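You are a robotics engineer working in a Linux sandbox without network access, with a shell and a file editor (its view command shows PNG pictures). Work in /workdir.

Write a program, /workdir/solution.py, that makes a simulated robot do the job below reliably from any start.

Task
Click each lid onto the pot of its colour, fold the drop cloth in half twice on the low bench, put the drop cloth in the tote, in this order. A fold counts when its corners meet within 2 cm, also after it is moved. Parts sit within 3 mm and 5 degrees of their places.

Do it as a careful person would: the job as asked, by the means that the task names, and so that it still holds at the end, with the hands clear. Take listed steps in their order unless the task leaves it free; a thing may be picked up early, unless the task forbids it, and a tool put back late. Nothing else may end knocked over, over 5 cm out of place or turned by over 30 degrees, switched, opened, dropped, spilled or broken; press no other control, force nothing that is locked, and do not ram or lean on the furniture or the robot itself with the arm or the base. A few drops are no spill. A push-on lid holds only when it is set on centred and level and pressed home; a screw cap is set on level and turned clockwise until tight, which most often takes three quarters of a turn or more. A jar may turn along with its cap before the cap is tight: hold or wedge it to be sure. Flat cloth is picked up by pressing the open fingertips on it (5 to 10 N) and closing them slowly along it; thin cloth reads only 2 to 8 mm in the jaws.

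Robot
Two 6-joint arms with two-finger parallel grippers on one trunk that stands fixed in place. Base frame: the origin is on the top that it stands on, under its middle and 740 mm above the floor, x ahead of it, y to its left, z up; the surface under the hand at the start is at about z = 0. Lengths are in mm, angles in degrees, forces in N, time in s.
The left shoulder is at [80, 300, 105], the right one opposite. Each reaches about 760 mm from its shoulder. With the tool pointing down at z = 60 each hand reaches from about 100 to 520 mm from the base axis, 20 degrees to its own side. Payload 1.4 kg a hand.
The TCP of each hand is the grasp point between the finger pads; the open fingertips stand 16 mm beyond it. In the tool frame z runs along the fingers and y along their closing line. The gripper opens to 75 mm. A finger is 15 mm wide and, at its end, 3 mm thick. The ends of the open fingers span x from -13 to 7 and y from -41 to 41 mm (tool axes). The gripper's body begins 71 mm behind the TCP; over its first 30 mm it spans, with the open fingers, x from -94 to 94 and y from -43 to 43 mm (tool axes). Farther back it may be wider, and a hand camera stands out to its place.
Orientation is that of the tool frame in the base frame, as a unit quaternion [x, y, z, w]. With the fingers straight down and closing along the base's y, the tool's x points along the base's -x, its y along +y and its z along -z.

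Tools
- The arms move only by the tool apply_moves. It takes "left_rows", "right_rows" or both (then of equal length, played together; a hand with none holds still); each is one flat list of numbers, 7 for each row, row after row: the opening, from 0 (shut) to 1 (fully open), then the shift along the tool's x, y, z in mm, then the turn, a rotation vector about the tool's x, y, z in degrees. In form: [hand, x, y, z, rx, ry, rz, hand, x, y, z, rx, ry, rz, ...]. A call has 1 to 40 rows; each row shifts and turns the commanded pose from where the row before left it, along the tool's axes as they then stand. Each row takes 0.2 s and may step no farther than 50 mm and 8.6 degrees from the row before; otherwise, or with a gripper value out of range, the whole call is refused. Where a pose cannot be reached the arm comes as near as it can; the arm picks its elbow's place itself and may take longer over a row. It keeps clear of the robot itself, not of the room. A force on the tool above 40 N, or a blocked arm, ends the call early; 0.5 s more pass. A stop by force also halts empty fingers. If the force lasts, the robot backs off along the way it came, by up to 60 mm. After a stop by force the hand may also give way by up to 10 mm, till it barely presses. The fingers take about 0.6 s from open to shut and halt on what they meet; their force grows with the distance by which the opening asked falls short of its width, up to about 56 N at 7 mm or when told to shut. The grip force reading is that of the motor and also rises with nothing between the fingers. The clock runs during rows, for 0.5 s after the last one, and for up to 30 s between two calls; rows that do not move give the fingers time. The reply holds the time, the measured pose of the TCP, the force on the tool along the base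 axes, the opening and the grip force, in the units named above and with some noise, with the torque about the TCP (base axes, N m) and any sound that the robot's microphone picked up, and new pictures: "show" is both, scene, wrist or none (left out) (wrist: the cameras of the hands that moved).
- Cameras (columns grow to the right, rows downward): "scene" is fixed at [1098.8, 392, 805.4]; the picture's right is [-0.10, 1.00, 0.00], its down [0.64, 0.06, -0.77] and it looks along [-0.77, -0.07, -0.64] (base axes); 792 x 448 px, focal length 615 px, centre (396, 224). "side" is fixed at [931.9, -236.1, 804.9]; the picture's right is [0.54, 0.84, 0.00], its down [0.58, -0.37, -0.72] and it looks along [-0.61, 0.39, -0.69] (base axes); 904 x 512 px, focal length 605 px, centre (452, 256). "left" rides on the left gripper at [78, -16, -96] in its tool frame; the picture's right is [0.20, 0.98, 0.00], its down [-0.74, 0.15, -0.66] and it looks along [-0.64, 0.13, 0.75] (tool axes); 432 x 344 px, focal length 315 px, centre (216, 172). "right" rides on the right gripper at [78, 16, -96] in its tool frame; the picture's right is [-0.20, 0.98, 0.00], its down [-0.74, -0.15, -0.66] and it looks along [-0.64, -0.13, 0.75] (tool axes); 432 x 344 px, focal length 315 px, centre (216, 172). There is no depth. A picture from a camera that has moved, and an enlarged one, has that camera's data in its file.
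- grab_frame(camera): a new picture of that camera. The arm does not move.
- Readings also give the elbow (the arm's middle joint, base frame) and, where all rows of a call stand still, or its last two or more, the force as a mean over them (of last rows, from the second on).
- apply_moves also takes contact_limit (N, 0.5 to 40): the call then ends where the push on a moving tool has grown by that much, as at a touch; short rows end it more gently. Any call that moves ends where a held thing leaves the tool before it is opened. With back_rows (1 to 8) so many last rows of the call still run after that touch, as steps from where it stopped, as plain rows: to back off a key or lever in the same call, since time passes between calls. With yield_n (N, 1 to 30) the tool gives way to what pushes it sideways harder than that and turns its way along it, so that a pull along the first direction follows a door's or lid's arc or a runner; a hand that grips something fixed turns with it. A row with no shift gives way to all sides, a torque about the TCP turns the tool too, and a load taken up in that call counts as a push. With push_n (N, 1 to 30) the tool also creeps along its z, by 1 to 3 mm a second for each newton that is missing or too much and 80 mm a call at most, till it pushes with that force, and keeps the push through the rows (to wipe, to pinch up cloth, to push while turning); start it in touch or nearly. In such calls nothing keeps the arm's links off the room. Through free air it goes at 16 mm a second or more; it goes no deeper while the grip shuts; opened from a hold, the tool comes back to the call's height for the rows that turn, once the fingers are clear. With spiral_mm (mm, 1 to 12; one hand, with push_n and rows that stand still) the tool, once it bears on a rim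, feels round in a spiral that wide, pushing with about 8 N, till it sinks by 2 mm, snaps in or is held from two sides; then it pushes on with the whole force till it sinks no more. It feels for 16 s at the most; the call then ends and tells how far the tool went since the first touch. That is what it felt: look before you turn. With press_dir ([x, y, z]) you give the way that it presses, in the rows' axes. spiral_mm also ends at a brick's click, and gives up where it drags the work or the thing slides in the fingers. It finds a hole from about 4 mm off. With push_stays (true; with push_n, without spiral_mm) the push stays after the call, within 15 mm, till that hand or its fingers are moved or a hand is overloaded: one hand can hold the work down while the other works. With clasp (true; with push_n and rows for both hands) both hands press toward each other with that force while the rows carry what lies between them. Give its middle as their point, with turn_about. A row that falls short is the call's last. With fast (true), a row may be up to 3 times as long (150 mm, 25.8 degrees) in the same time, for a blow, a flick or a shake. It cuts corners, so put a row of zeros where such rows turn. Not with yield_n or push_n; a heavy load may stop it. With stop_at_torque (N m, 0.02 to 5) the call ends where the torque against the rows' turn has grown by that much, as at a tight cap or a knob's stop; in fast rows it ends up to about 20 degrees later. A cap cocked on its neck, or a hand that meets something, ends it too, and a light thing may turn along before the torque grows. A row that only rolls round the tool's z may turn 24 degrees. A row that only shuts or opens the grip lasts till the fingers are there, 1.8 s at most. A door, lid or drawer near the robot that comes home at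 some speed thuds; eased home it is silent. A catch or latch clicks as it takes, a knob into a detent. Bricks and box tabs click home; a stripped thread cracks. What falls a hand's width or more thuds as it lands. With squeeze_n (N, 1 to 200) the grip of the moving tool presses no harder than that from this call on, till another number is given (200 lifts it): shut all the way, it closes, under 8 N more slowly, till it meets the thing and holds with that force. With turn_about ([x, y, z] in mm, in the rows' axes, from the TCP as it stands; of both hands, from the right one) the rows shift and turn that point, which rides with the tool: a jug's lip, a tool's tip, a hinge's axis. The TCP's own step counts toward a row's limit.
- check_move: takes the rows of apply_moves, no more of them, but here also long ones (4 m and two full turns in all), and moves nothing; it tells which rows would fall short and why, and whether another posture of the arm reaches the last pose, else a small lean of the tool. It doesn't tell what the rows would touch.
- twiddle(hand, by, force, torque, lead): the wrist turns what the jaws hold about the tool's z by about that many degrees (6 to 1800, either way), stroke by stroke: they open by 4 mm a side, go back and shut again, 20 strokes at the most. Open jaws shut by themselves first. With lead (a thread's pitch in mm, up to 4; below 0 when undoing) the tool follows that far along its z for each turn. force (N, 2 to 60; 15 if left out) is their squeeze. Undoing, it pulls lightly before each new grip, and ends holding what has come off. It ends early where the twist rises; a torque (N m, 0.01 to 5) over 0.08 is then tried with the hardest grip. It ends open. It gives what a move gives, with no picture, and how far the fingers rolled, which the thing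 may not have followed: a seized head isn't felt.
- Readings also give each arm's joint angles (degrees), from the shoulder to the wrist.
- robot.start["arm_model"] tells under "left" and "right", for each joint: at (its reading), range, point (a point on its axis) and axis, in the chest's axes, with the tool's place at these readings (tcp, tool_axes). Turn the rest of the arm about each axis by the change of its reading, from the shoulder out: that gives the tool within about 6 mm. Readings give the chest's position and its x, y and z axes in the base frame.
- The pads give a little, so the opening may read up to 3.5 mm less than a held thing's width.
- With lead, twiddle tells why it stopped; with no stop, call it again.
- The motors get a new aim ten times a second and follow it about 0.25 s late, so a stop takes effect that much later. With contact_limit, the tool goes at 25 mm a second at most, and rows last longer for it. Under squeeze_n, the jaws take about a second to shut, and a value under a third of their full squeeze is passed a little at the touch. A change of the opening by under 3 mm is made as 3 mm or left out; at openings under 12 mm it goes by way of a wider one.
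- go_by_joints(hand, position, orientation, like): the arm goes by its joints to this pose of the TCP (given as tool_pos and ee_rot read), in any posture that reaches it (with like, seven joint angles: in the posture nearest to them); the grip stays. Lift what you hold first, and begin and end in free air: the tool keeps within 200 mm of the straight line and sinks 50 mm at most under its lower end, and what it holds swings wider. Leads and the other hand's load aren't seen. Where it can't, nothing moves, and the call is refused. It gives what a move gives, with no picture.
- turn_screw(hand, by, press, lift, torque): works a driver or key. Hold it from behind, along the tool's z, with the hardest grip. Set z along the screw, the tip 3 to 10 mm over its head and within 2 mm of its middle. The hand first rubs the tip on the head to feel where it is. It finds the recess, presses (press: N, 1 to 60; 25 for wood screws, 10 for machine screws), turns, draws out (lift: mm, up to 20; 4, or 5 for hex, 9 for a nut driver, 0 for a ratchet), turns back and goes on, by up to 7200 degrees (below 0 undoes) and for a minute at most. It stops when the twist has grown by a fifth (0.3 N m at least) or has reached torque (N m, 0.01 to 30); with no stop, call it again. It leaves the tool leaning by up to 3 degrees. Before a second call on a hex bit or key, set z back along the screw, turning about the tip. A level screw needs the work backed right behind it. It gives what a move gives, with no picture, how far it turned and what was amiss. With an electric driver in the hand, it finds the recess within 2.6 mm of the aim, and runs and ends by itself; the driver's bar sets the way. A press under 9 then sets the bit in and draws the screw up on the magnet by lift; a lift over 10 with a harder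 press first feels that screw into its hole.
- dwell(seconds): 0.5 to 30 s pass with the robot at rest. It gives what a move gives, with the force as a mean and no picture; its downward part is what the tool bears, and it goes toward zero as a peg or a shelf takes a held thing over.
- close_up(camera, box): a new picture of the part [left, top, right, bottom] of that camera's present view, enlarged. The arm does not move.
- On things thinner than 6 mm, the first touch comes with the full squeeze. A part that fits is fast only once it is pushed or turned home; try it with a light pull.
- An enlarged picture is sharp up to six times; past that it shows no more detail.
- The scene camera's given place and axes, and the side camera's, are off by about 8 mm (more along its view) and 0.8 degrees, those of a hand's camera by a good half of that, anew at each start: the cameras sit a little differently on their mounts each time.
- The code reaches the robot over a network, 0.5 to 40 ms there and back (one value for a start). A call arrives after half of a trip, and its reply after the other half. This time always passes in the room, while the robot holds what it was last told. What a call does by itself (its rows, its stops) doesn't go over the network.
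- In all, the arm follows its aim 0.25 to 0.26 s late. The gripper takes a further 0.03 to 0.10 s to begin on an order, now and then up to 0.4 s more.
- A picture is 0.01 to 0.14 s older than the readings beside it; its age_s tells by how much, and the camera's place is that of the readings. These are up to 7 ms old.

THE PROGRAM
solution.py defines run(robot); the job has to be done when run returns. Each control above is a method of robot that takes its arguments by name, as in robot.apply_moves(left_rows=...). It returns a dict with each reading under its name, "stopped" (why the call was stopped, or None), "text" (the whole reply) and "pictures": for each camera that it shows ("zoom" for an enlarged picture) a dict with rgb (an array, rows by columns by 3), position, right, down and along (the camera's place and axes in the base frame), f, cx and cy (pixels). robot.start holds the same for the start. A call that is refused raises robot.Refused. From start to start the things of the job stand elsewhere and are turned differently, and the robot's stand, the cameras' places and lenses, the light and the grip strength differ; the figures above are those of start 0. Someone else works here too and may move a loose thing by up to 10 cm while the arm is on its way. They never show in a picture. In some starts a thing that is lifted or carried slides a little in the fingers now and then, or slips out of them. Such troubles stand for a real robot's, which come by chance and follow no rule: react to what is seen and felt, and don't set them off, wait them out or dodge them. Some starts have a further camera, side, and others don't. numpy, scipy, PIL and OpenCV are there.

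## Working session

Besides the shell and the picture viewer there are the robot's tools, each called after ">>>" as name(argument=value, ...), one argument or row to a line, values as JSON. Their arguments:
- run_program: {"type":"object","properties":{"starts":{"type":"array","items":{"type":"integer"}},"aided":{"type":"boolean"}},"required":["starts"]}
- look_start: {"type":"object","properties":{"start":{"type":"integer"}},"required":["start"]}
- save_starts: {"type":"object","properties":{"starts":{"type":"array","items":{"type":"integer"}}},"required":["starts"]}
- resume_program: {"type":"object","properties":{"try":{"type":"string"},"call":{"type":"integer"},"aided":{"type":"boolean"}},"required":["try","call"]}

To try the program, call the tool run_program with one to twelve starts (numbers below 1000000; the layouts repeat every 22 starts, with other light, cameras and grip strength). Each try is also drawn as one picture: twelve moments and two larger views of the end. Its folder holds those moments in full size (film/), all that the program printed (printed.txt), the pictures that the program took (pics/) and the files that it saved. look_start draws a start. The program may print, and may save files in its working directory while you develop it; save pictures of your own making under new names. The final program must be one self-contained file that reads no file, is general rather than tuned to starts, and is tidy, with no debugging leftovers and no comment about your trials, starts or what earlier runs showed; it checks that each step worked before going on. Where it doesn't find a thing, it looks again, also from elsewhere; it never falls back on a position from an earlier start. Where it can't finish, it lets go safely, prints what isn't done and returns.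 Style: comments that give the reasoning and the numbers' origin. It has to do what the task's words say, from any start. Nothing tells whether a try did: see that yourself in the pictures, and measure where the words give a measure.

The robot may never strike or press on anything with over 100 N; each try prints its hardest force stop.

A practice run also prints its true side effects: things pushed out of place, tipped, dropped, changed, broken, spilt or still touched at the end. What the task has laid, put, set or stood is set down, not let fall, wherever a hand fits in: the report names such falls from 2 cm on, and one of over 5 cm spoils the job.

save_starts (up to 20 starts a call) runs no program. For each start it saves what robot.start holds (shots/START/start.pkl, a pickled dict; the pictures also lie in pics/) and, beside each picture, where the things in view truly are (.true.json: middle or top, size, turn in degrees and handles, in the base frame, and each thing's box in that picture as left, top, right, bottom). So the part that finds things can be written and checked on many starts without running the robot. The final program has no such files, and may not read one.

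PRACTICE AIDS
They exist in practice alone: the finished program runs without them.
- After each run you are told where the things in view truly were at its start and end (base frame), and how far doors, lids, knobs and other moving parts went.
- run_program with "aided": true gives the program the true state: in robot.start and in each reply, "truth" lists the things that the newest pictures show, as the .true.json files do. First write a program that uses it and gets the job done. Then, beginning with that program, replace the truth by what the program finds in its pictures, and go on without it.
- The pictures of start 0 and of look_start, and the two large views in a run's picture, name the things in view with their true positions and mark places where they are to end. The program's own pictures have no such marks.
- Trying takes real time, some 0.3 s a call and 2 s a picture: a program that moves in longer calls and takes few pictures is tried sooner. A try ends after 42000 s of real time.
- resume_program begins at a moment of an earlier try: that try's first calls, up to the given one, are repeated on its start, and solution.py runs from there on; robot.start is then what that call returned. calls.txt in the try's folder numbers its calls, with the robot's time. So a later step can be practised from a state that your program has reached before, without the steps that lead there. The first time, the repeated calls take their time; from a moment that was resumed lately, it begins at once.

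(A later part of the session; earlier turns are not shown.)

```bash
cd /workdir; python3 - <<'E'
s=open('/workdir/src/b_motion.py').read()
s=s.replace('''        return np.minimum((gap - radii).min(-1), (own - radii[LINK_SPHERES:]).min(-1))''','''        # The two spheres at the shoulder never leave the arm's own foot.
        return np.minimum((gap - radii)[..., 2:].min(-1), (own - radii[LINK_SPHERES:]).min(-1))''')
open('/workdir/src/b_motion.py','w').write(s)
E
python3 build.py exp/e2.py; cd dev; python3 - <<'E'
from lib import *
import pickle,sys,time
np.set_printoptions(precision=0,suppress=True,linewidth=170)
class R: pass
r=R();r.start=pickle.load(open(f'../shots/0/start.pkl','rb'));m=Surveyor(r);m.things=[Clutter]
a=m.right
print(a.q/DEG,m.clearance(a,a.q))
for p in [[-32, 12, -10], [-10, 25, -25], [15, 0, -25],[-10,-10,-8],[-25,0,-8],[5,-25,-8],[-35,25,-45]]:
    q=np.r_[0,p,0,0]*DEG;print(a.forward(q)[0],m.clearance(a,q),a.room_in_joints(q)/DEG,m.route(a,q) is None)
t=time.time()
v=m.viewpoints(a,[np.array([365,-35,20.])],10);print(np.c_[np.array(v)/DEG,a.forward(v)[0]],time.time()-t)
a=m.left
v=m.viewpoints(a,[np.array([348,734,20.]),np.array([365,-35,20.])],10);print(np.c_[np.array(v)/DEG,a.forward(v)[0]])
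E
```

```text
[  1.  26. -18.  -7.   0.  -1.] 10.792960844698655
[ 232. -300.  239.] 28.101314242433915 8.0 False
[ 285. -300.  115.] -1.4036458507407445 23.0 False
[ 399. -300.  110.] -6.388474505649668 23.0 True
[ 318. -300.  272.] 94.99462339761146 6.0 False
[ 259. -300.  277.] 56.42877890045534 6.0 False
[ 387. -300.  275.] 96.49770014811043 6.0 False
[ 331. -300.  249.] 16.575820803323836 42.99999999999999 False
[[  54.   15.   -9.  -15.   -8.   77.  327.  -44.  160.]
 [  16.   21.  -17.   -8.   38.  -97.  388.  -62.  218.]
 [  37.  -25.   30.  -37.    7.  -54.  234.  -99.  168.]
 [  10.  -19.   12.  -10.   27.   40.  256. -217.  210.]
 [  60.   14.   -8.  -14.  -21.  -98.  262.   16.  155.]
 [  78.  -25.    9.   -9.  -28.  -50.  149. -113.  239.]
 [  64.  -11.   18.  -23.  -22.   75.  269. -104.  187.]
 [   8.   -2.   10.  -19.   32.  -45.  310. -152.  191.]
 [  33.  -25.    6.   -8.   10.  -83.  208. -119.  275.]
 [  72.    3.    1.  -14.  -25.    3.  215.  -57.  187.]] 0.041329145431518555
[[ 52.  39. -45. -11.   9.   2. 317. 671. 155.]
 [-25. -19.  34. -51. -39.  93. 264.  52. 208.]
 [ 32.  -9.  26. -54.  32. -91. 289. 586. 197.]
 [-68.   4. -12.  -7.  20.  94. 201.  -8. 230.]
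 [ 85. -18.   2.  -7. -38.  41. 200. 491. 295.]
 [-79.  30. -20.  -9.  36. -75. 267. -57. 168.]
 [ 81.  11.   1. -40. -34. -81. 186. 711. 161.]
 [-12. -24.  18. -17. -30. -75. 277. 207. 206.]
 [ 10. -24.  19. -12.  39.  34. 222. 415. 207.]
 [-21.  16.  -4. -22. -38.  52. 342.  54. 185.]]
```

```bash
cd /workdir; python3 - <<'E'
s=open('/workdir/src/d_survey.py').read()
s=s.replace("[[-32, 12, -10], [-10, 25, -25], [15, 0, -25]]","[[-32, 12, -10], [-12, -8, -10], [15, -20, -10]]")
open('/workdir/src/d_survey.py','w').write(s)
E
python3 build.py exp/e2.py
```

```text
(no output)
```

>>> run_program(
  starts=[0,14],
  aided=true,
)

```text
start 0: the program crashed; ended at 8 s after 10 calls; force stops 0; side effects: none; picture: runs/012_start0/film.png
truly, at the start (base frame, mm): pot lid middle [405.0, -89.0, 19.0], turned 90.0 degrees; pot lid middle [483.0, -112.0, 19.0], turned 87.0 degrees; pot lid middle [245.0, -89.0, 19.0], turned 90.0 degrees; pot lid middle [325.0, -89.0, 19.0], turned 90.0 degrees; drop cloth middle [383.0, 276.0, 29.0], its own corners [[292.0, 377.0, 1.0], [366.0, 292.0, 1.0], [316.0, 182.0, 6.0], [492.0, 251.0, 2.0]], 16% lying open; low bench top [200.0, 330.0, 0.0], turned 90.0 degrees; tote top [348.0, 734.0, 4.0], turned 92.0 degrees; paint pot board middle [365.0, -35.0, 9.0], turned 90.0 degrees; paint pot strip middle [365.0, 1.0, 33.0], turned 90.0 degrees
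truly, at the end (base frame, mm): pot lid middle [405.0, -89.0, 19.0], turned 90.0 degrees; pot lid middle [483.0, -112.0, 19.0], turned 87.0 degrees; pot lid middle [245.0, -89.0, 19.0], turned 90.0 degrees; pot lid middle [325.0, -89.0, 19.0], turned 90.0 degrees; drop cloth middle [383.0, 276.0, 29.0], its own corners [[292.0, 377.0, 1.0], [366.0, 292.0, 1.0], [316.0, 182.0, 6.0], [492.0, 251.0, 2.0]], 16% lying open; low bench top [200.0, 330.0, 0.0], turned 90.0 degrees; tote top [348.0, 734.0, 4.0], turned 92.0 degrees; paint pot strip middle [365.0, 1.0, 33.0], turned 90.0 degrees; paint pot board middle [365.0, -35.0, 9.0], turned 90.0 degrees
Traceback (most recent call last):
  File "solution.py", line 1259, in run
    m.survey()
    ~~~~~~~~^^
  File "solution.py", line 1223, in survey
    self.calibrate(arm, board)
    ~~~~~~~~~~~~~~^^^^^^^^^^^^
  File "solution.py", line 1178, in calibrate
    shot = self.hand_shot(arm)
  File "solution.py", line 1063, in hand_shot
    self.take(reply)
    ~~~~~~~~~^^^^^^^
  File "solution.py", line 1236, in take
    _take(self, reply)
    ~~~~~^^^^^^^^^^^^^
  File "solution.py", line 423, in take
    arm.read(reply)
    ~~~~~~~~^^^^^^^
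  File "solution.py", line 170, in read
    place = np.array(reply[self.name + "_tool_pos"], float)
                     ~~~~~^^^^^^^^^^^^^^^^^^^^^^^^^
KeyError: 'left_tool_pos'

start 14: the program crashed; ended at 7 s after 9 calls; force stops 0; side effects: none; picture: runs/012_start14/film.png
truly, at the start (base frame, mm): pot lid middle [505.0, -539.0, 19.0], turned 90.0 degrees; pot lid middle [606.0, -557.0, 17.0], turned -102.0 degrees; pot lid middle [336.0, -526.0, 19.0], turned 15.0 degrees; pot lid middle [433.0, -523.0, 19.0], turned -173.0 degrees; drop cloth middle [376.0, -151.0, 23.0], its own corners [[318.0, -49.0, 7.0], [354.0, -150.0, 1.0], [272.0, -235.0, 1.0], [443.0, -167.0, 43.0]], 15% lying open; low bench top [300.0, -120.0, 0.0], turned 90.0 degrees; tote top [470.0, 280.0, 4.0], turned 91.0 degrees; tote middle [470.0, 280.0, 30.0], turned 91.0 degrees; paint pot board middle [465.0, -485.0, 9.0], turned 90.0 degrees; paint pot strip middle [465.0, -449.0, 33.0], turned 90.0 degrees
truly, at the end (base frame, mm): pot lid middle [505.0, -539.0, 19.0], turned 90.0 degrees; pot lid middle [606.0, -557.0, 17.0], turned -102.0 degrees; pot lid middle [336.0, -526.0, 19.0], turned 15.0 degrees; pot lid middle [433.0, -523.0, 19.0], turned -173.0 degrees; drop cloth middle [376.0, -151.0, 23.0], its own corners [[318.0, -49.0, 7.0], [354.0, -150.0, 1.0], [272.0, -235.0, 1.0], [443.0, -167.0, 43.0]], 15% lying open; low bench top [300.0, -120.0, 0.0], turned 90.0 degrees; tote top [470.0, 280.0, 4.0], turned 91.0 degrees; tote middle [470.0, 280.0, 30.0], turned 91.0 degrees; paint pot strip middle [465.0, -449.0, 33.0], turned 90.0 degrees; paint pot board middle [465.0, -485.0, 9.0], turned 90.0 degrees
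Traceback (most recent call last):
  File "solution.py", line 1259, in run
    m.survey()
    ~~~~~~~~^^
  File "solution.py", line 1223, in survey
    self.calibrate(arm, board)
    ~~~~~~~~~~~~~~^^^^^^^^^^^^
  File "solution.py", line 1178, in calibrate
    shot = self.hand_shot(arm)
  File "solution.py", line 1063, in hand_shot
    self.take(reply)
    ~~~~~~~~~^^^^^^^
  File "solution.py", line 1236, in take
    _take(self, reply)
    ~~~~~^^^^^^^^^^^^^
  File "solution.py", line 423, in take
    arm.read(reply)
    ~~~~~~~~^^^^^^^
  File "solution.py", line 170, in read
    place = np.array(reply[self.name + "_tool_pos"], float)
                     ~~~~~^^^^^^^^^^^^^^^^^^^^^^^^^
KeyError: 'left_tool_pos'
```

```bash
cd /workdir; python3 - <<'E'
s=open('/workdir/src/d_survey.py').read()
s=s.replace('''        reply = self.robot.grab_frame(camera=arm.name)
        self.take(reply)
        return HandShot(reply["pictures"][arm.name], arm, self.other(arm))''','''        """A row at rest lets the arm settle, and gives picture and readings together."""
        self.take(self.robot.apply_moves(**{arm.name + "_rows": [arm.grip] + [0.0] * 6},
                                         show="wrist"))
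        return HandShot(self.reply["pictures"][arm.name], arm, self.other(arm))''')
s=s.replace("not self.follow({arm: path}, 260, rest=1)","not self.follow({arm: path}, 260)")
open('/workdir/src/d_survey.py','w').write(s)
E
python3 build.py exp/e2.py
```

```text
(no output)
```

>>> run_program(
  starts=[14],
  aided=true,
)

```text
start 14: the program crashed; ended at 45 s after 27 calls; force stops 0; side effects: none; picture: runs/013_start14/film.png
truly, at the start (base frame, mm): pot lid middle [505.0, -539.0, 19.0], turned 90.0 degrees; pot lid middle [606.0, -557.0, 17.0], turned -102.0 degrees; pot lid middle [336.0, -526.0, 19.0], turned 15.0 degrees; pot lid middle [433.0, -523.0, 19.0], turned -173.0 degrees; drop cloth middle [376.0, -151.0, 23.0], its own corners [[318.0, -49.0, 7.0], [354.0, -150.0, 1.0], [272.0, -235.0, 1.0], [443.0, -167.0, 43.0]], 15% lying open; low bench top [300.0, -120.0, 0.0], turned 90.0 degrees; tote top [470.0, 280.0, 4.0], turned 91.0 degrees; tote middle [470.0, 280.0, 30.0], turned 91.0 degrees; paint pot board middle [465.0, -485.0, 9.0], turned 90.0 degrees; paint pot strip middle [465.0, -449.0, 33.0], turned 90.0 degrees
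truly, at the end (base frame, mm): pot lid middle [505.0, -539.0, 19.0], turned 90.0 degrees; pot lid middle [606.0, -557.0, 17.0], turned -102.0 degrees; pot lid middle [336.0, -526.0, 19.0], turned 15.0 degrees; pot lid middle [433.0, -523.0, 19.0], turned -173.0 degrees; drop cloth middle [376.0, -151.0, 23.0], its own corners [[318.0, -49.0, 7.0], [354.0, -150.0, 1.0], [272.0, -235.0, 1.0], [443.0, -167.0, 43.0]], 15% lying open; low bench top [300.0, -120.0, 0.0], turned 90.0 degrees; tote top [470.0, 280.0, 4.0], turned 91.0 degrees; tote middle [470.0, 280.0, 30.0], turned 91.0 degrees; paint pot strip middle [465.0, -449.0, 33.0], turned 90.0 degrees; paint pot board middle [465.0, -485.0, 9.0], turned 90.0 degrees
Traceback (most recent call last):
  File "solution.py", line 1260, in run
    m.survey()
    ~~~~~~~~^^
  File "solution.py", line 1224, in survey
    self.calibrate(arm, board)
    ~~~~~~~~~~~~~~^^^^^^^^^^^^
  File "solution.py", line 1185, in calibrate
    raise Trouble(f"the {arm.name} hand's camera finds too little to calibrate on")
<run_path>.Trouble: the left hand's camera finds too little to calibrate on
```

View /workdir/view/a.png

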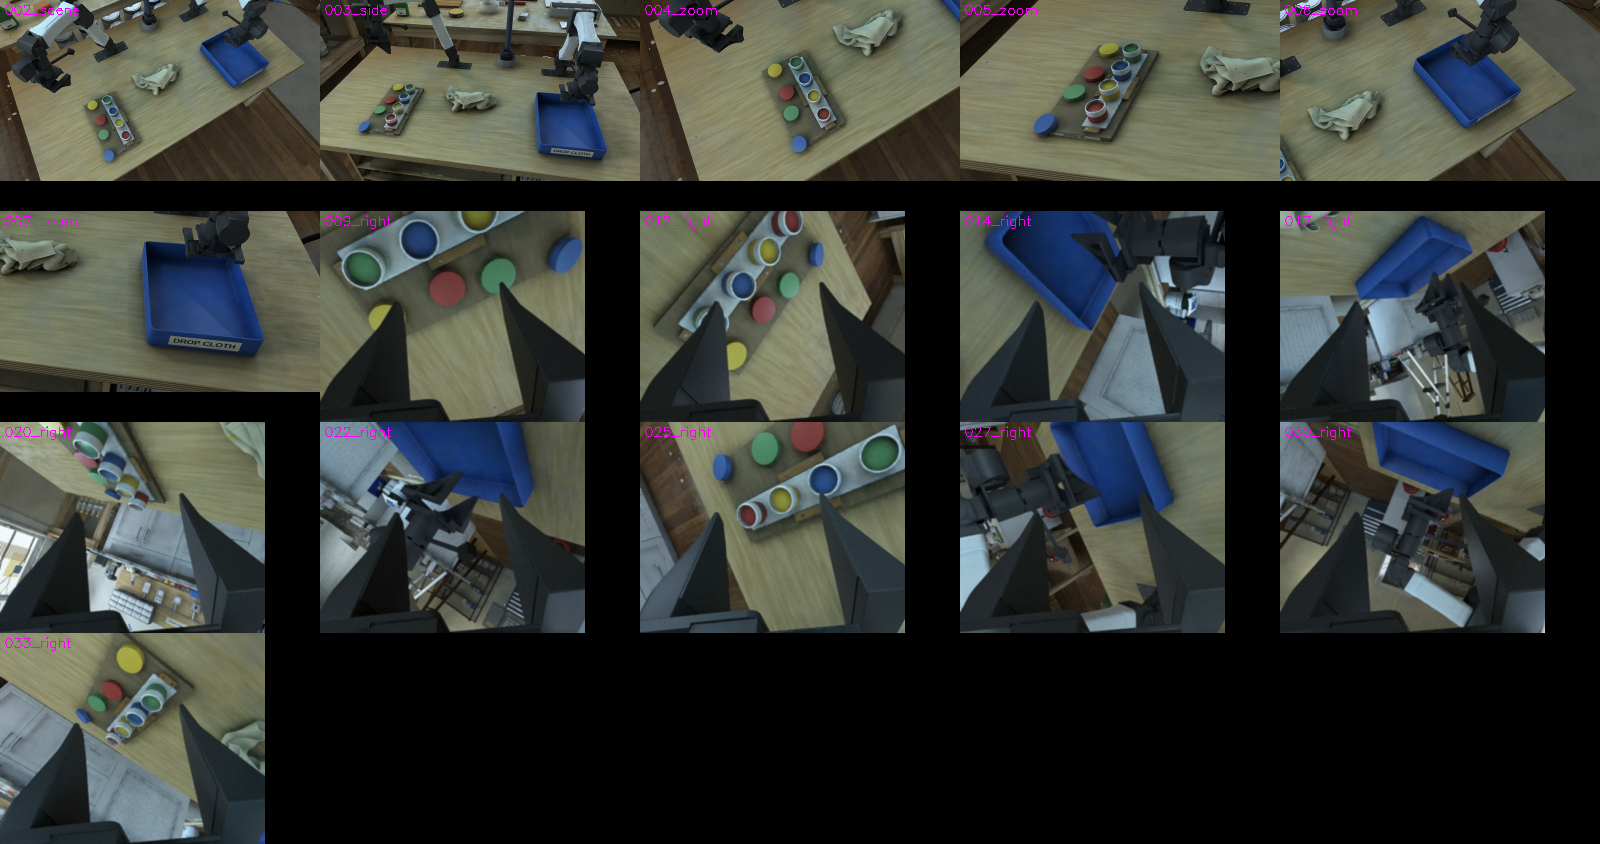

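```bash
cd /workdir/dev; python3 - <<'E'
from lib import *
import pickle,sys,time
np.set_printoptions(precision=0,suppress=True,linewidth=170)
class R: pass
for s in (14,0,3,7,9):
  r=R();r.start=pickle.load(open(f'../shots/{s}/start.pkl','rb'));m=Surveyor(r);m.things=[Clutter]
  for a in m.arms:
    print(s,a.q/DEG,a.pose[0],m.clearance(a,a.q),end=' ')
    for p in [[-32, 12, -10], [-12,-8,-10],[15,-20,-10]]:
        q=np.r_[0,p,0,0]*DEG;print(m.route(a,q) is None,end=' ')
    print()
E
```

```text
14 [ -0.  25. -12. -13.  -1.   1.] [397. 295. 107.] -9.487357145928385 True True True 
14 [-62.  22. -10. -11.  -1.  61.] [ 186. -627.  120.] 3.596364494428755 False False False 
0 [ -1.  26. -17.  -8.  -1.   1.] [398. 294. 127.] 10.435059335490564 False False False 
0 [  1.  26. -18.  -7.   0.  -1.] [ 399. -295.  127.] 10.792960844698655 False False False 
3 [ -1.  25. -14. -11.  -1.   1.] [397. 294. 115.] -1.4638031215221048 False False False 
3 [  1.  26. -17.  -8.   0.  -1.] [ 399. -295.  122.] 5.793348805026696 False False False 
7 [ -1.  25. -14. -11.  -0.   1.] [397. 295. 114.] -2.3084541743912155 False False False 
7 [  0.  26. -16.  -8.   1.  -1.] [ 398. -294.  122.] 5.538350939113883 False False False 
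9 [ -0.  25. -14. -11.  -1.   1.] [398. 294. 116.] -0.9426389609661925 False False False 
9 [  0.  26. -16.  -8.   1.  -1.] [ 398. -295.  122.] 5.538350939113855 False False False 
```

```bash
cd /workdir; python3 - <<'E'
s=open('/workdir/src/b_motion.py').read()
s=s.replace('''        need = min(25.0, 0.8 * self.clearance(arm, np.array([start, goal])).min() - 1)
        apart = min(25.0, 0.8 * self.gap_between(arm, np.array([start, goal])).min() - 1)

''','''
        def wide_enough(gaps, way):
            """25 mm, or near an end of the way as much as is there."""
            ends = np.minimum(gaps[0] + 0.1 * way, gaps[-1] + 0.1 * (way[-1] - way))
            return np.all(gaps > np.minimum(25, ends - 4))

''')
s=s.replace('''            if (self.clearance(arm, path).min() > need
                    and self.gap_between(arm, path).min() > apart):''','''            way = np.r_[0, np.cumsum(norm(np.diff(arm.forward(path)[0], axis=0)))]
            if (wide_enough(self.clearance(arm, path), way)
                    and wide_enough(self.gap_between(arm, path), way)):''')
open('/workdir/src/b_motion.py','w').write(s)
E
python3 build.py exp/e2.py
```

```text
(no output)
```

>>> run_program(
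  starts=[14,0,7],
  aided=true,
)

```text
start 14: the program ran to its end; ended at 84 s after 48 calls; force stops 0; side effects: none; picture: runs/014_start14/film.png
truly, at the start (base frame, mm): pot lid middle [505.0, -539.0, 19.0], turned 90.0 degrees; pot lid middle [606.0, -557.0, 17.0], turned -102.0 degrees; pot lid middle [336.0, -526.0, 19.0], turned 15.0 degrees; pot lid middle [433.0, -523.0, 19.0], turned -173.0 degrees; drop cloth middle [376.0, -151.0, 23.0], its own corners [[318.0, -49.0, 7.0], [354.0, -150.0, 1.0], [272.0, -235.0, 1.0], [443.0, -167.0, 43.0]], 15% lying open; low bench top [300.0, -120.0, 0.0], turned 90.0 degrees; tote top [470.0, 280.0, 4.0], turned 91.0 degrees; tote middle [470.0, 280.0, 30.0], turned 91.0 degrees; paint pot board middle [465.0, -485.0, 9.0], turned 90.0 degrees; paint pot strip middle [465.0, -449.0, 33.0], turned 90.0 degrees
truly, at the end (base frame, mm): pot lid middle [505.0, -539.0, 19.0], turned 90.0 degrees; pot lid middle [606.0, -557.0, 17.0], turned -102.0 degrees; pot lid middle [336.0, -526.0, 19.0], turned 15.0 degrees; pot lid middle [433.0, -523.0, 19.0], turned -173.0 degrees; drop cloth middle [376.0, -151.0, 23.0], its own corners [[318.0, -49.0, 7.0], [354.0, -150.0, 1.0], [272.0, -235.0, 1.0], [443.0, -167.0, 43.0]], 15% lying open; low bench top [300.0, -120.0, 0.0], turned 90.0 degrees; tote top [470.0, 280.0, 4.0], turned 91.0 degrees; paint pot strip middle [465.0, -449.0, 33.0], turned 90.0 degrees; paint pot board middle [465.0, -485.0, 9.0], turned 90.0 degrees; tote middle [470.0, 280.0, 30.0], turned 91.0 degrees
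 lid red [ 410.7 -531.7   18.4] [-22.3  -8.7  -0.6] tilt 7.0
 lid yellow [ 313.5 -532.3   18.8] [-22.5  -6.3  -0.2] tilt 0.0
 lid green [ 483.  -548.    17.6] [-22.   -9.   -1.4] tilt 0.0
 lid blue [ 584.5 -568.3   14.7] [-21.5 -11.3  -2.3] tilt 20.0
 pots {'green': [-126.0, -6.3], 'blue': [-55.5, -7.4], 'red': [85.1, -9.6], 'yellow': [14.9, -8.4]}
 tote [-10.5  -0.7  -3.8] -0.9630341297484364
left 9 rms 1.06 [-0.3  2.4 -1.6  2.7 -0.6 -1.6] [0.5 0.9 0.3 0.3 0.5 0.3] [ 8.2  4.5 -5.7] [ 0.6 -0.7 -0.2] play [0.6 0.3 0.3 0.5 0.3 0.2]
right 10 rms 0.79 [-1.1  0.4 -0.   4.9  1.3  2.2] [ 0.1  0.2 -0.1 -0.4 -0.3 -0.1] [ 5.5  4.4 -6.4] [-0.3 -0.1  0.2] play [1.1 0.4 0.3 0.8 0.5 0.3]
scene [-16.6  -5.   -4.9] [0.4 0.4 0.9] 11 rms 0.94
side [-18.8   2.6  -7.8] [0.4 0.8 0.8] 9 rms 0.78
83.7 4.200435715

start 0: the program ran to its end; ended at 69 s after 44 calls; force stops 0; side effects: none; picture: runs/014_start0/film.png
truly, at the start (base frame, mm): pot lid middle [405.0, -89.0, 19.0], turned 90.0 degrees; pot lid middle [483.0, -112.0, 19.0], turned 87.0 degrees; pot lid middle [245.0, -89.0, 19.0], turned 90.0 degrees; pot lid middle [325.0, -89.0, 19.0], turned 90.0 degrees; drop cloth middle [383.0, 276.0, 29.0], its own corners [[292.0, 377.0, 1.0], [366.0, 292.0, 1.0], [316.0, 182.0, 6.0], [492.0, 251.0, 2.0]], 16% lying open; low bench top [200.0, 330.0, 0.0], turned 90.0 degrees; tote top [348.0, 734.0, 4.0], turned 92.0 degrees; paint pot board middle [365.0, -35.0, 9.0], turned 90.0 degrees; paint pot strip middle [365.0, 1.0, 33.0], turned 90.0 degrees
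truly, at the end (base frame, mm): pot lid middle [405.0, -89.0, 19.0], turned 90.0 degrees; pot lid middle [483.0, -112.0, 19.0], turned 87.0 degrees; pot lid middle [245.0, -89.0, 19.0], turned 90.0 degrees; pot lid middle [325.0, -89.0, 19.0], turned 90.0 degrees; drop cloth middle [383.0, 276.0, 29.0], its own corners [[292.0, 377.0, 1.0], [366.0, 292.0, 1.0], [316.0, 182.0, 6.0], [492.0, 251.0, 2.0]], 16% lying open; low bench top [200.0, 330.0, 0.0], turned 90.0 degrees; tote top [348.0, 734.0, 4.0], turned 92.0 degrees; paint pot strip middle [365.0, 1.0, 33.0], turned 90.0 degrees; paint pot board middle [365.0, -35.0, 9.0], turned 90.0 degrees; tote middle [348.0, 734.0, 30.0], turned 92.0 degrees
 lid red [341.  -80.5  18.1] [16.   8.5 -0.9] tilt 0.0
 lid yellow [260.8 -82.1  18.5] [15.8  6.9 -0.5] tilt 0.0
 lid green [420.9 -78.8  18. ] [15.9 10.2 -1. ] tilt 0.0
 lid blue [499.4 -99.9  17.6] [16.4 12.1 -1.4] tilt 0.0
 pots {'red': [118.7, 11.4], 'yellow': [48.7, 10.0], 'green': [-91.0, 7.2], 'blue': [-20.9, 8.6]}
 tote [-6.5 20.  -3.7] 0.9753942555520752
left 8 rms 0.52 [ 0.8  1.1 -1.  -0.3  2.2 -1.5] [ 0.   0.1  0.6  0.4 -0.2 -0.1] [ 1.3  3.6 -7.9] [-0.3 -0.2 -0.2] play [0.8 0.5 0.4 0.5 0.3 0.5]
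right 10 rms 0.55 [ 1.2  0.5 -1.1 -4.3  1.4  1.7] [ 0.3 -0.  -0.1 -0.9 -0.4  0.1] [-2.4 -3.1  7.3] [ 0.3  0.  -0.6] play [1.  0.5 0.7 1.  0.5 0.4]
scene [14.   2.9 -0.8] [-0.2 -0.2 -1.6] 9 rms 0.68
side [23.9  7.8 -1.8] [ 0.3 -0.2 -1.1] 9 rms 0.71
68.8 4.479447782

start 7: the program ran to its end; ended at 68 s after 44 calls; force stops 0; side effects: none; picture: runs/014_start7/film.png
truly, at the start (base frame, mm): pot lid middle [405.0, -139.0, 19.0], turned 90.0 degrees; pot lid middle [519.0, -159.0, 15.0], turned -30.0 degrees; pot lid middle [248.0, -174.0, 17.0], turned -144.0 degrees; pot lid middle [325.0, -139.0, 19.0], turned 90.0 degrees; drop cloth middle [302.0, 259.0, 26.0], its own corners [[233.0, 386.0, 1.0], [267.0, 266.0, 1.0], [195.0, 134.0, 38.0], [399.0, 224.0, 1.0]], 21% lying open; low bench top [200.0, 280.0, 0.0], turned 90.0 degrees; tote top [346.0, 700.0, 4.0], turned 80.0 degrees; paint pot board middle [365.0, -85.0, 9.0], turned 90.0 degrees; paint pot strip middle [365.0, -49.0, 33.0], turned 90.0 degrees; tote middle [346.0, 700.0, 30.0], turned 80.0 degrees
truly, at the end (base frame, mm): pot lid middle [405.0, -139.0, 19.0], turned 90.0 degrees; pot lid middle [519.0, -159.0, 15.0], turned -30.0 degrees; pot lid middle [248.0, -174.0, 17.0], turned -144.0 degrees; pot lid middle [325.0, -139.0, 19.0], turned 90.0 degrees; drop cloth middle [302.0, 259.0, 26.0], its own corners [[233.0, 386.0, 1.0], [267.0, 266.0, 1.0], [195.0, 134.0, 38.0], [399.0, 224.0, 1.0]], 21% lying open; low bench top [200.0, 280.0, 0.0], turned 90.0 degrees; tote top [346.0, 700.0, 4.0], turned 80.0 degrees; paint pot strip middle [365.0, -49.0, 33.0], turned 90.0 degrees; paint pot board middle [365.0, -85.0, 9.0], turned 90.0 degrees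; tote middle [346.0, 700.0, 30.0], turned 80.0 degrees
   ! 55.8 None ['left hand out of reach, approached as far as the arm can: row 4 (row 4: the arm would meet the other arm; short by 15.0 mm and 5.0 degrees)']
   ! 56.5 None ['left hand out of reach, approached as far as the arm can: row 1 (row 1: the arm would meet the other arm; short by 10.0 mm and 4.0 degrees)']
   ! 57.2 None ['left hand out of reach, approached as far as the arm can: row 1 (row 1: the arm would meet the other arm; short by 18.0 mm and 4.0 degrees)']
   ! 58.0 None ['left hand out of reach, approached as far as the arm can: row 1 (row 1: the arm would meet the other arm; short by 16.0 mm and 4.0 degrees)']
 lid red [ 316.7 -141.6   18.4] [-8.3 -2.6 -0.6] tilt 0.0
 lid yellow [ 239.6 -175.2   17.6] [-8.4 -1.2  0.6] tilt 27.0
 lid green [ 396.7 -142.3   18. ] [-8.3 -3.3 -1. ] tilt 0.0
 lid blue [ 510.  -163.8   13. ] [-9.  -4.8 -2. ] tilt 21.0
 pots {'red': [97.5, -3.8], 'yellow': [27.3, -3.2], 'green': [-112.6, -1.6], 'blue': [-42.5, -2.5]}
 tote [-5.7  8.4 -4.2] 0.06253602601464081
left 6 rms 1.38 [ 1.1 -0.6  2.5 -2.3 -2.8 -3.9] [ 0.9  0.6  0.6 -0.2  1.5 -0.1] [-2.  -2.1  2.2] [-0.3  0.2  0.3] play [0.2 0.2 0.3 0.3 0.3 0.2]
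right 10 rms 0.55 [-0.8  0.9 -0.7  3.6 -0.1  0.5] [ 0.1  0.   0.4  0.  -0.   0. ] [-5.9 -1.2  3. ] [0.6 0.5 0.3] play [1.1 0.5 0.4 0.6 0.6 0.3]
scene [-10.6   1.2  13.5] [0.8 0.2 1.3] 9 rms 0.62
side [-19.6  -0.2 -11.2] [0.6 0.8 0.3] 9 rms 0.74
67.5 3.85512203
```

```bash
cd /workdir/dev; cat > an5.py <<'E'
import sys,os;os.environ['QUIET']='1'
from replay import *
g=runpy.run_path('/workdir/solution.py');globals().update(g)
def cost(m):
    c=sum(np.log(1+s.misfit()[0]**2).sum() for s in m.sightings)
    U={u for s in m.sightings for u in (*s.shot.twists,*s.body.twists)}
    return round(c,1),round(sum((((u.value-u.expected)/u.give)**2).sum() for u in U),1),sum(len(s.points) for s in m.sightings)
r=Replay(sys.argv[1]);m=Surveyor(r);m.survey();T=r.start['truth']
print(cost(m));m.refit(10);print(cost(m));report(m,T)
s=[t for t in T if t['name']=='paint pot strip'][0]['centre']
for c,d in zip(('green','blue','yellow','red'),(-105,-35,35,105)):
    p=m.pots[c].pose;p.expected[:2]=s[0]+d,s[1];p.give[:2]=.1
t=[t for t in T if t['name']=='tote'][0]['top'];m.tote.pose.expected[:2]=t[:2];m.tote.pose.give[:2]=.3
m.refit(25);print(cost(m));report(m,T)
E
python3 an5.py 014_start14; python3 an5.py 014_start0
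```

```text
Traceback (most recent call last):
  File "/workdir/dev/an5.py", line 8, in <module>
    r=Replay(sys.argv[1]);m=Surveyor(r);m.survey();T=r.start['truth']
  File "/workdir/dev/replay.py", line 13, in __init__
    s.rec=records(prefix)[:stop];s.start=s.rec[0][2];s.n=0;s.truth=s.start.get('truth')
          ~~~~~~~^^^^^^^^
  File "/workdir/dev/replay.py", line 4, in records
    f=open(glob.glob('/workdir/runs/'+prefix+'*')[0]+'/replies.pkl','rb');out=[]
FileNotFoundError: [Errno 2] No such file or directory: '/workdir/runs/014_start14/replies.pkl'
Traceback (most recent call last):
  File "/workdir/dev/an5.py", line 8, in <module>
    r=Replay(sys.argv[1]);m=Surveyor(r);m.survey();T=r.start['truth']
  File "/workdir/dev/replay.py", line 13, in __init__
    s.rec=records(prefix)[:stop];s.start=s.rec[0][2];s.n=0;s.truth=s.start.get('truth')
          ~~~~~~~^^^^^^^^
  File "/workdir/dev/replay.py", line 4, in records
    f=open(glob.glob('/workdir/runs/'+prefix+'*')[0]+'/replies.pkl','rb');out=[]
FileNotFoundError: [Errno 2] No such file or directory: '/workdir/runs/014_start0/replies.pkl'
```

```bash
cd /workdir; mkdir -p rec; python3 - <<'E'
s=open('dev/devtools.py').read()
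s=s.replace("s._f = open('replies.pkl', 'wb'); pickle.dump(('start', {}, robot.start), s._f)","s._f = open('/workdir/rec/' + os.path.basename(os.getcwd()) + '.pkl', 'wb'); pickle.dump(('start', {}, robot.start), s._f)")
open('dev/devtools.py','w').write(s)
s=open('dev/replay.py').read()
s=s.replace("glob.glob('/workdir/runs/'+prefix+'*')[0]+'/replies.pkl'","glob.glob('/workdir/rec/'+prefix+'*')[0]")
open('dev/replay.py','w').write(s)
s=open('exp/e2.py').read()
s=s[:s.index("    for s in m.sightings: s.shot._scores")]
open('exp/e2.py','w').write(s)
E
python3 build.py exp/e2.py; df -h /workdir | tail -1
```

```text
/dev/vda        252G  1.9G   80G   3% /
```

>>> run_program(
  starts=[14],
  aided=true,
)

```text
start 14: the program ran to its end; ended at 82 s after 46 calls; force stops 0; side effects: none; picture: runs/015_start14/film.png
truly, at the start (base frame, mm): pot lid middle [505.0, -539.0, 19.0], turned 90.0 degrees; pot lid middle [606.0, -557.0, 17.0], turned -102.0 degrees; pot lid middle [336.0, -526.0, 19.0], turned 15.0 degrees; pot lid middle [433.0, -523.0, 19.0], turned -173.0 degrees; drop cloth middle [376.0, -151.0, 23.0], its own corners [[318.0, -49.0, 7.0], [354.0, -150.0, 1.0], [272.0, -235.0, 1.0], [443.0, -167.0, 43.0]], 15% lying open; low bench top [300.0, -120.0, 0.0], turned 90.0 degrees; tote top [470.0, 280.0, 4.0], turned 91.0 degrees; tote middle [470.0, 280.0, 30.0], turned 91.0 degrees; paint pot board middle [465.0, -485.0, 9.0], turned 90.0 degrees; paint pot strip middle [465.0, -449.0, 33.0], turned 90.0 degrees
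truly, at the end (base frame, mm): pot lid middle [505.0, -539.0, 19.0], turned 90.0 degrees; pot lid middle [606.0, -557.0, 17.0], turned -102.0 degrees; pot lid middle [336.0, -526.0, 19.0], turned 15.0 degrees; pot lid middle [433.0, -523.0, 19.0], turned -173.0 degrees; drop cloth middle [376.0, -151.0, 23.0], its own corners [[318.0, -49.0, 7.0], [354.0, -150.0, 1.0], [272.0, -235.0, 1.0], [443.0, -167.0, 43.0]], 15% lying open; low bench top [300.0, -120.0, 0.0], turned 90.0 degrees; tote top [470.0, 280.0, 4.0], turned 91.0 degrees; tote middle [470.0, 280.0, 30.0], turned 91.0 degrees; paint pot strip middle [465.0, -449.0, 33.0], turned 90.0 degrees; paint pot board middle [465.0, -485.0, 9.0], turned 90.0 degrees
 lid red [ 410.8 -530.7   18.3] [-22.2  -7.7  -0.7] tilt 6.0
 lid yellow [ 313.4 -531.4   18.7] [-22.6  -5.4  -0.3] tilt 0.0
 lid green [ 483.  -546.8   17.7] [-22.   -7.8  -1.3] tilt 0.0
 lid blue [ 584.5 -566.7   15.1] [-21.5  -9.7  -1.9] tilt 20.0
 pots {'green': [-126.2, -5.3], 'blue': [-55.7, -6.3], 'red': [84.8, -8.0], 'yellow': [14.4, -7.1]}
 tote [-12.3   0.4  -3.8] -0.7923857903657563
left 8 rms 1.18 [ 0.4  0.9  0.1  2.2 -0.9 -1.9] [ 0.9  2.3  1.4 -0.6  0.4  0.1] [ 5.4  2.6 -7.6] [ 0.7 -0.4 -0.2] play [1.1 0.1 0.1 0.2 0.3 0.1]
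right 10 rms 0.79 [-1.   0.2  0.1  4.9  1.3  2. ] [ 0.2  0.4 -0.  -0.4 -0.3 -0.2] [ 5.5  4.4 -6.5] [-0.2 -0.   0.1] play [1.1 0.5 0.4 0.9 0.5 0.4]
scene [-15.6  -6.3  -4.2] [0.4 0.4 0.8] 11 rms 0.94
side [-15.5   1.1  -7.1] [0.4 0.7 0.8] 9 rms 0.75
81.8 4.135554916
```

```bash
cd /workdir/dev; ls -la ../rec; python3 an5.py 015_start14
```

```text
total 8
drwxr-xr-x  2 agent agent 4096 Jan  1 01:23 .
drwxr-xr-x 11 agent agent 4096 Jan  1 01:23 ..Traceback (most recent call last):
  File "/workdir/dev/an5.py", line 8, in <module>
    r=Replay(sys.argv[1]);m=Surveyor(r);m.survey();T=r.start['truth']
  File "/workdir/dev/replay.py", line 13, in __init__
    s.rec=records(prefix)[:stop];s.start=s.rec[0][2];s.n=0;s.truth=s.start.get('truth')
          ~~~~~~~^^^^^^^^
  File "/workdir/dev/replay.py", line 4, in records
    f=open(glob.glob('/workdir/rec/'+prefix+'*')[0],'rb');out=[]
           ~~~~~~~~~~~~~~~~~~~~~~~~~~~~~~~~~~~~~^^^
IndexError: list index out of range
```

```bash
cd /workdir; rmdir rec; python3 - <<'E'
s=open('dev/devtools.py').read()
s=s.replace("s._f = open('/workdir/rec/' + os.path.basename(os.getcwd()) + '.pkl', 'wb'); pickle.dump(('start', {}, robot.start), s._f)","s._f = open('replies.pkl', 'wb'); pickle.dump(('start', {}, slim(robot.start)), s._f)")
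s=s.replace("pickle.dump((name, k, r), s._f)","pickle.dump((name, k, slim(r)), s._f)")
s=s.replace("class Recorder:","""def slim(r):
    return dict(r, pictures={c: dict(p, rgb=int(p['rgb'].sum(dtype=np.int64))) for c, p in r.get('pictures', {}).items()})
class Recorder:""")
open('dev/devtools.py','w').write(s)
s=open('dev/replay.py').read()
s=s.replace("""    f=open(glob.glob('/workdir/rec/'+prefix+'*')[0],'rb');out=[]
    while True:
        try: out.append(pickle.load(f))
        except EOFError: return out
""","""    d=glob.glob('/workdir/runs/'+prefix+'*')[0];f=open(d+'/replies.pkl','rb');out=[]
    files=sorted(glob.glob(d+'/pics/*.png'),key=lambda f:int(f.split('/')[-1].split('_')[0]))
    while True:
        try: out.append(pickle.load(f))
        except EOFError: return out
        for c,p in out[-1][2]['pictures'].items():
            for k in [k for k in files if k.endswith('_'+c+'.png')]:
                im=cv2.imread(k)[:,:,::-1];files.remove(k)
                if int(im.sum(dtype='int64'))==p['rgb']: p['rgb']=im.copy();p['file']=k;break
""").replace("import sys,glob,pickle,runpy","import sys,glob,pickle,runpy,cv2")
open('dev/replay.py','w').write(s)
E
python3 build.py exp/e2.py
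```

```text
(no output)
```

>>> run_program(
  starts=[14,0],
  aided=true,
)

```text
start 14: the program ran to its end; ended at 88 s after 48 calls; force stops 0; side effects: none; picture: runs/016_start14/film.png
truly, at the start (base frame, mm): pot lid middle [505.0, -539.0, 19.0], turned 90.0 degrees; pot lid middle [606.0, -557.0, 17.0], turned -102.0 degrees; pot lid middle [336.0, -526.0, 19.0], turned 15.0 degrees; pot lid middle [433.0, -523.0, 19.0], turned -173.0 degrees; drop cloth middle [376.0, -151.0, 23.0], its own corners [[318.0, -49.0, 7.0], [354.0, -150.0, 1.0], [272.0, -235.0, 1.0], [443.0, -167.0, 43.0]], 15% lying open; low bench top [300.0, -120.0, 0.0], turned 90.0 degrees; tote top [470.0, 280.0, 4.0], turned 91.0 degrees; tote middle [470.0, 280.0, 30.0], turned 91.0 degrees; paint pot board middle [465.0, -485.0, 9.0], turned 90.0 degrees; paint pot strip middle [465.0, -449.0, 33.0], turned 90.0 degrees
truly, at the end (base frame, mm): pot lid middle [505.0, -539.0, 19.0], turned 90.0 degrees; pot lid middle [606.0, -557.0, 17.0], turned -102.0 degrees; pot lid middle [336.0, -526.0, 19.0], turned 15.0 degrees; pot lid middle [433.0, -523.0, 19.0], turned -173.0 degrees; drop cloth middle [376.0, -151.0, 23.0], its own corners [[318.0, -49.0, 7.0], [354.0, -150.0, 1.0], [272.0, -235.0, 1.0], [443.0, -167.0, 43.0]], 15% lying open; low bench top [300.0, -120.0, 0.0], turned 90.0 degrees; tote top [470.0, 280.0, 4.0], turned 91.0 degrees; tote middle [470.0, 280.0, 30.0], turned 91.0 degrees; paint pot strip middle [465.0, -449.0, 33.0], turned 90.0 degrees; paint pot board middle [465.0, -485.0, 9.0], turned 90.0 degrees
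 lid red [ 410.2 -531.5   18.2] [-22.8  -8.5  -0.8] tilt 0.0
 lid yellow [ 312.7 -532.5   18.9] [-23.3  -6.5  -0.1] tilt 0.0
 lid green [ 482.2 -548.4   17.6] [-22.8  -9.4  -1.4] tilt 0.0
 lid blue [ 583.7 -568.7   14.7] [-22.3 -11.7  -2.3] tilt 20.0
 pots {'green': [-126.5, -6.2], 'blue': [-56.1, -7.6], 'red': [84.5, -9.8], 'yellow': [14.0, -8.7]}
 tote [-10.5  -0.8  -4. ] -1.0111792211675663
left 9 rms 1.08 [-0.1  1.8 -1.8  3.3 -0.8 -1.7] [ 0.7  0.1 -0.3 -0.   0.2 -0. ] [ 5.5  2.2 -3.2] [ 0.3 -0.4 -0.1] play [1.5 0.4 0.4 0.6 0.5 0.2]
right 10 rms 0.83 [-1.2  0.4 -0.1  5.   1.3  2. ] [ 0.1  0.3  0.  -0.4 -0.3 -0.2] [ 5.2  4.4 -6.5] [-0.3 -0.   0.1] play [1.2 0.4 0.3 0.7 0.6 0.4]
scene [-17.6  -5.3  -4.8] [0.4 0.5 1. ] 11 rms 0.95
side [-18.5   2.5  -7.7] [0.4 0.8 0.9] 9 rms 0.77
88.4 4.191710362

start 0: the program ran to its end; ended at 70 s after 45 calls; force stops 0; side effects: none; picture: runs/016_start0/film.png
truly, at the start (base frame, mm): pot lid middle [405.0, -89.0, 19.0], turned 90.0 degrees; pot lid middle [483.0, -112.0, 19.0], turned 87.0 degrees; pot lid middle [245.0, -89.0, 19.0], turned 90.0 degrees; pot lid middle [325.0, -89.0, 19.0], turned 90.0 degrees; drop cloth middle [383.0, 276.0, 29.0], its own corners [[292.0, 377.0, 1.0], [366.0, 292.0, 1.0], [316.0, 182.0, 6.0], [492.0, 251.0, 2.0]], 16% lying open; low bench top [200.0, 330.0, 0.0], turned 90.0 degrees; tote top [348.0, 734.0, 4.0], turned 92.0 degrees; paint pot board middle [365.0, -35.0, 9.0], turned 90.0 degrees; paint pot strip middle [365.0, 1.0, 33.0], turned 90.0 degrees
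truly, at the end (base frame, mm): pot lid middle [405.0, -89.0, 19.0], turned 90.0 degrees; pot lid middle [483.0, -112.0, 19.0], turned 87.0 degrees; pot lid middle [245.0, -89.0, 19.0], turned 90.0 degrees; pot lid middle [325.0, -89.0, 19.0], turned 90.0 degrees; drop cloth middle [383.0, 276.0, 29.0], its own corners [[292.0, 377.0, 1.0], [366.0, 292.0, 1.0], [316.0, 182.0, 6.0], [492.0, 251.0, 2.0]], 16% lying open; low bench top [200.0, 330.0, 0.0], turned 90.0 degrees; tote top [348.0, 734.0, 4.0], turned 92.0 degrees; tote middle [348.0, 734.0, 30.0], turned 92.0 degrees; paint pot strip middle [365.0, 1.0, 33.0], turned 90.0 degrees; paint pot board middle [365.0, -35.0, 9.0], turned 90.0 degrees
   ! 35.4 None ['right hand out of reach, approached as far as the arm can: row 5 (row 5: joint 4 at its end (1 is at the shoulder); short by 8.0 mm and 1.0 degrees)']
 lid red [340.3 -79.9  18.1] [15.3  9.1 -0.9] tilt 0.0
 lid yellow [260.1 -81.6  18.5] [15.1  7.4 -0.5] tilt 0.0
 lid green [420.3 -78.   18. ] [15.3 11.  -1. ] tilt 0.0
 lid blue [498.9 -99.1  17.7] [15.9 12.9 -1.3] tilt 0.0
 pots {'red': [118.0, 12.5], 'yellow': [47.9, 10.8], 'green': [-92.1, 7.8], 'blue': [-21.7, 9.2]}
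 tote [-8.6 21.2 -3.8] 1.0242929928072897
left 8 rms 0.52 [ 1.1  0.8 -0.7 -0.3  2.  -1.9] [ 0.3  0.1  0.4 -0.3  0.1 -0.1] [ 2.2  3.2 -9. ] [-0.4 -0.1 -0.4] play [1.2 0.3 0.3 0.4 0.7 0.5]
right 9 rms 0.55 [ 1.4  0.5 -1.2 -4.2  1.3  1.7] [ 0.2  0.  -0.  -1.1 -0.4  0.1] [-2.2 -3.2  6.9] [ 0.2 -0.  -0.6] play [0.6 0.5 0.6 1.  0.5 0.3]
scene [16.2  2.4 -0.5] [-0.1 -0.3 -1.7] 9 rms 0.68
side [25.4  7.2 -1.5] [ 0.3 -0.3 -1.2] 9 rms 0.71
69.8 4.441231285
```

```bash
cd /workdir/dev; python3 an5.py 016_start14;python3 an5.py 016_start0
```

```text
Traceback (most recent call last):
  File "/workdir/dev/an5.py", line 8, in <module>
    r=Replay(sys.argv[1]);m=Surveyor(r);m.survey();T=r.start['truth']
  File "/workdir/dev/replay.py", line 18, in __init__
    s.rec=records(prefix)[:stop];s.start=s.rec[0][2];s.n=0;s.truth=s.start.get('truth')
          ~~~~~~~^^^^^^^^
  File "/workdir/dev/replay.py", line 4, in records
    d=glob.glob('/workdir/runs/'+prefix+'*')[0];f=open(d+'/replies.pkl','rb');out=[]
                                                  ~~~~^^^^^^^^^^^^^^^^^^^^^^^
FileNotFoundError: [Errno 2] No such file or directory: '/workdir/runs/016_start14/replies.pkl'
Traceback (most recent call last):
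  File "/workdir/dev/an5.py", line 8, in <module>
    r=Replay(sys.argv[1]);m=Surveyor(r);m.survey();T=r.start['truth']
  File "/workdir/dev/replay.py", line 18, in __init__
    s.rec=records(prefix)[:stop];s.start=s.rec[0][2];s.n=0;s.truth=s.start.get('truth')
          ~~~~~~~^^^^^^^^
  File "/workdir/dev/replay.py", line 4, in records
    d=glob.glob('/workdir/runs/'+prefix+'*')[0];f=open(d+'/replies.pkl','rb');out=[]
                                                  ~~~~^^^^^^^^^^^^^^^^^^^^^^^
FileNotFoundError: [Errno 2] No such file or directory: '/workdir/runs/016_start0/replies.pkl'
```

```bash
cd /workdir; sed -i "s/hasattr(robot, 'replay')/type(robot).__name__ == 'Replay'/" dev/devtools.py; python3 build.py exp/e2.py
```

```text
(no output)
```

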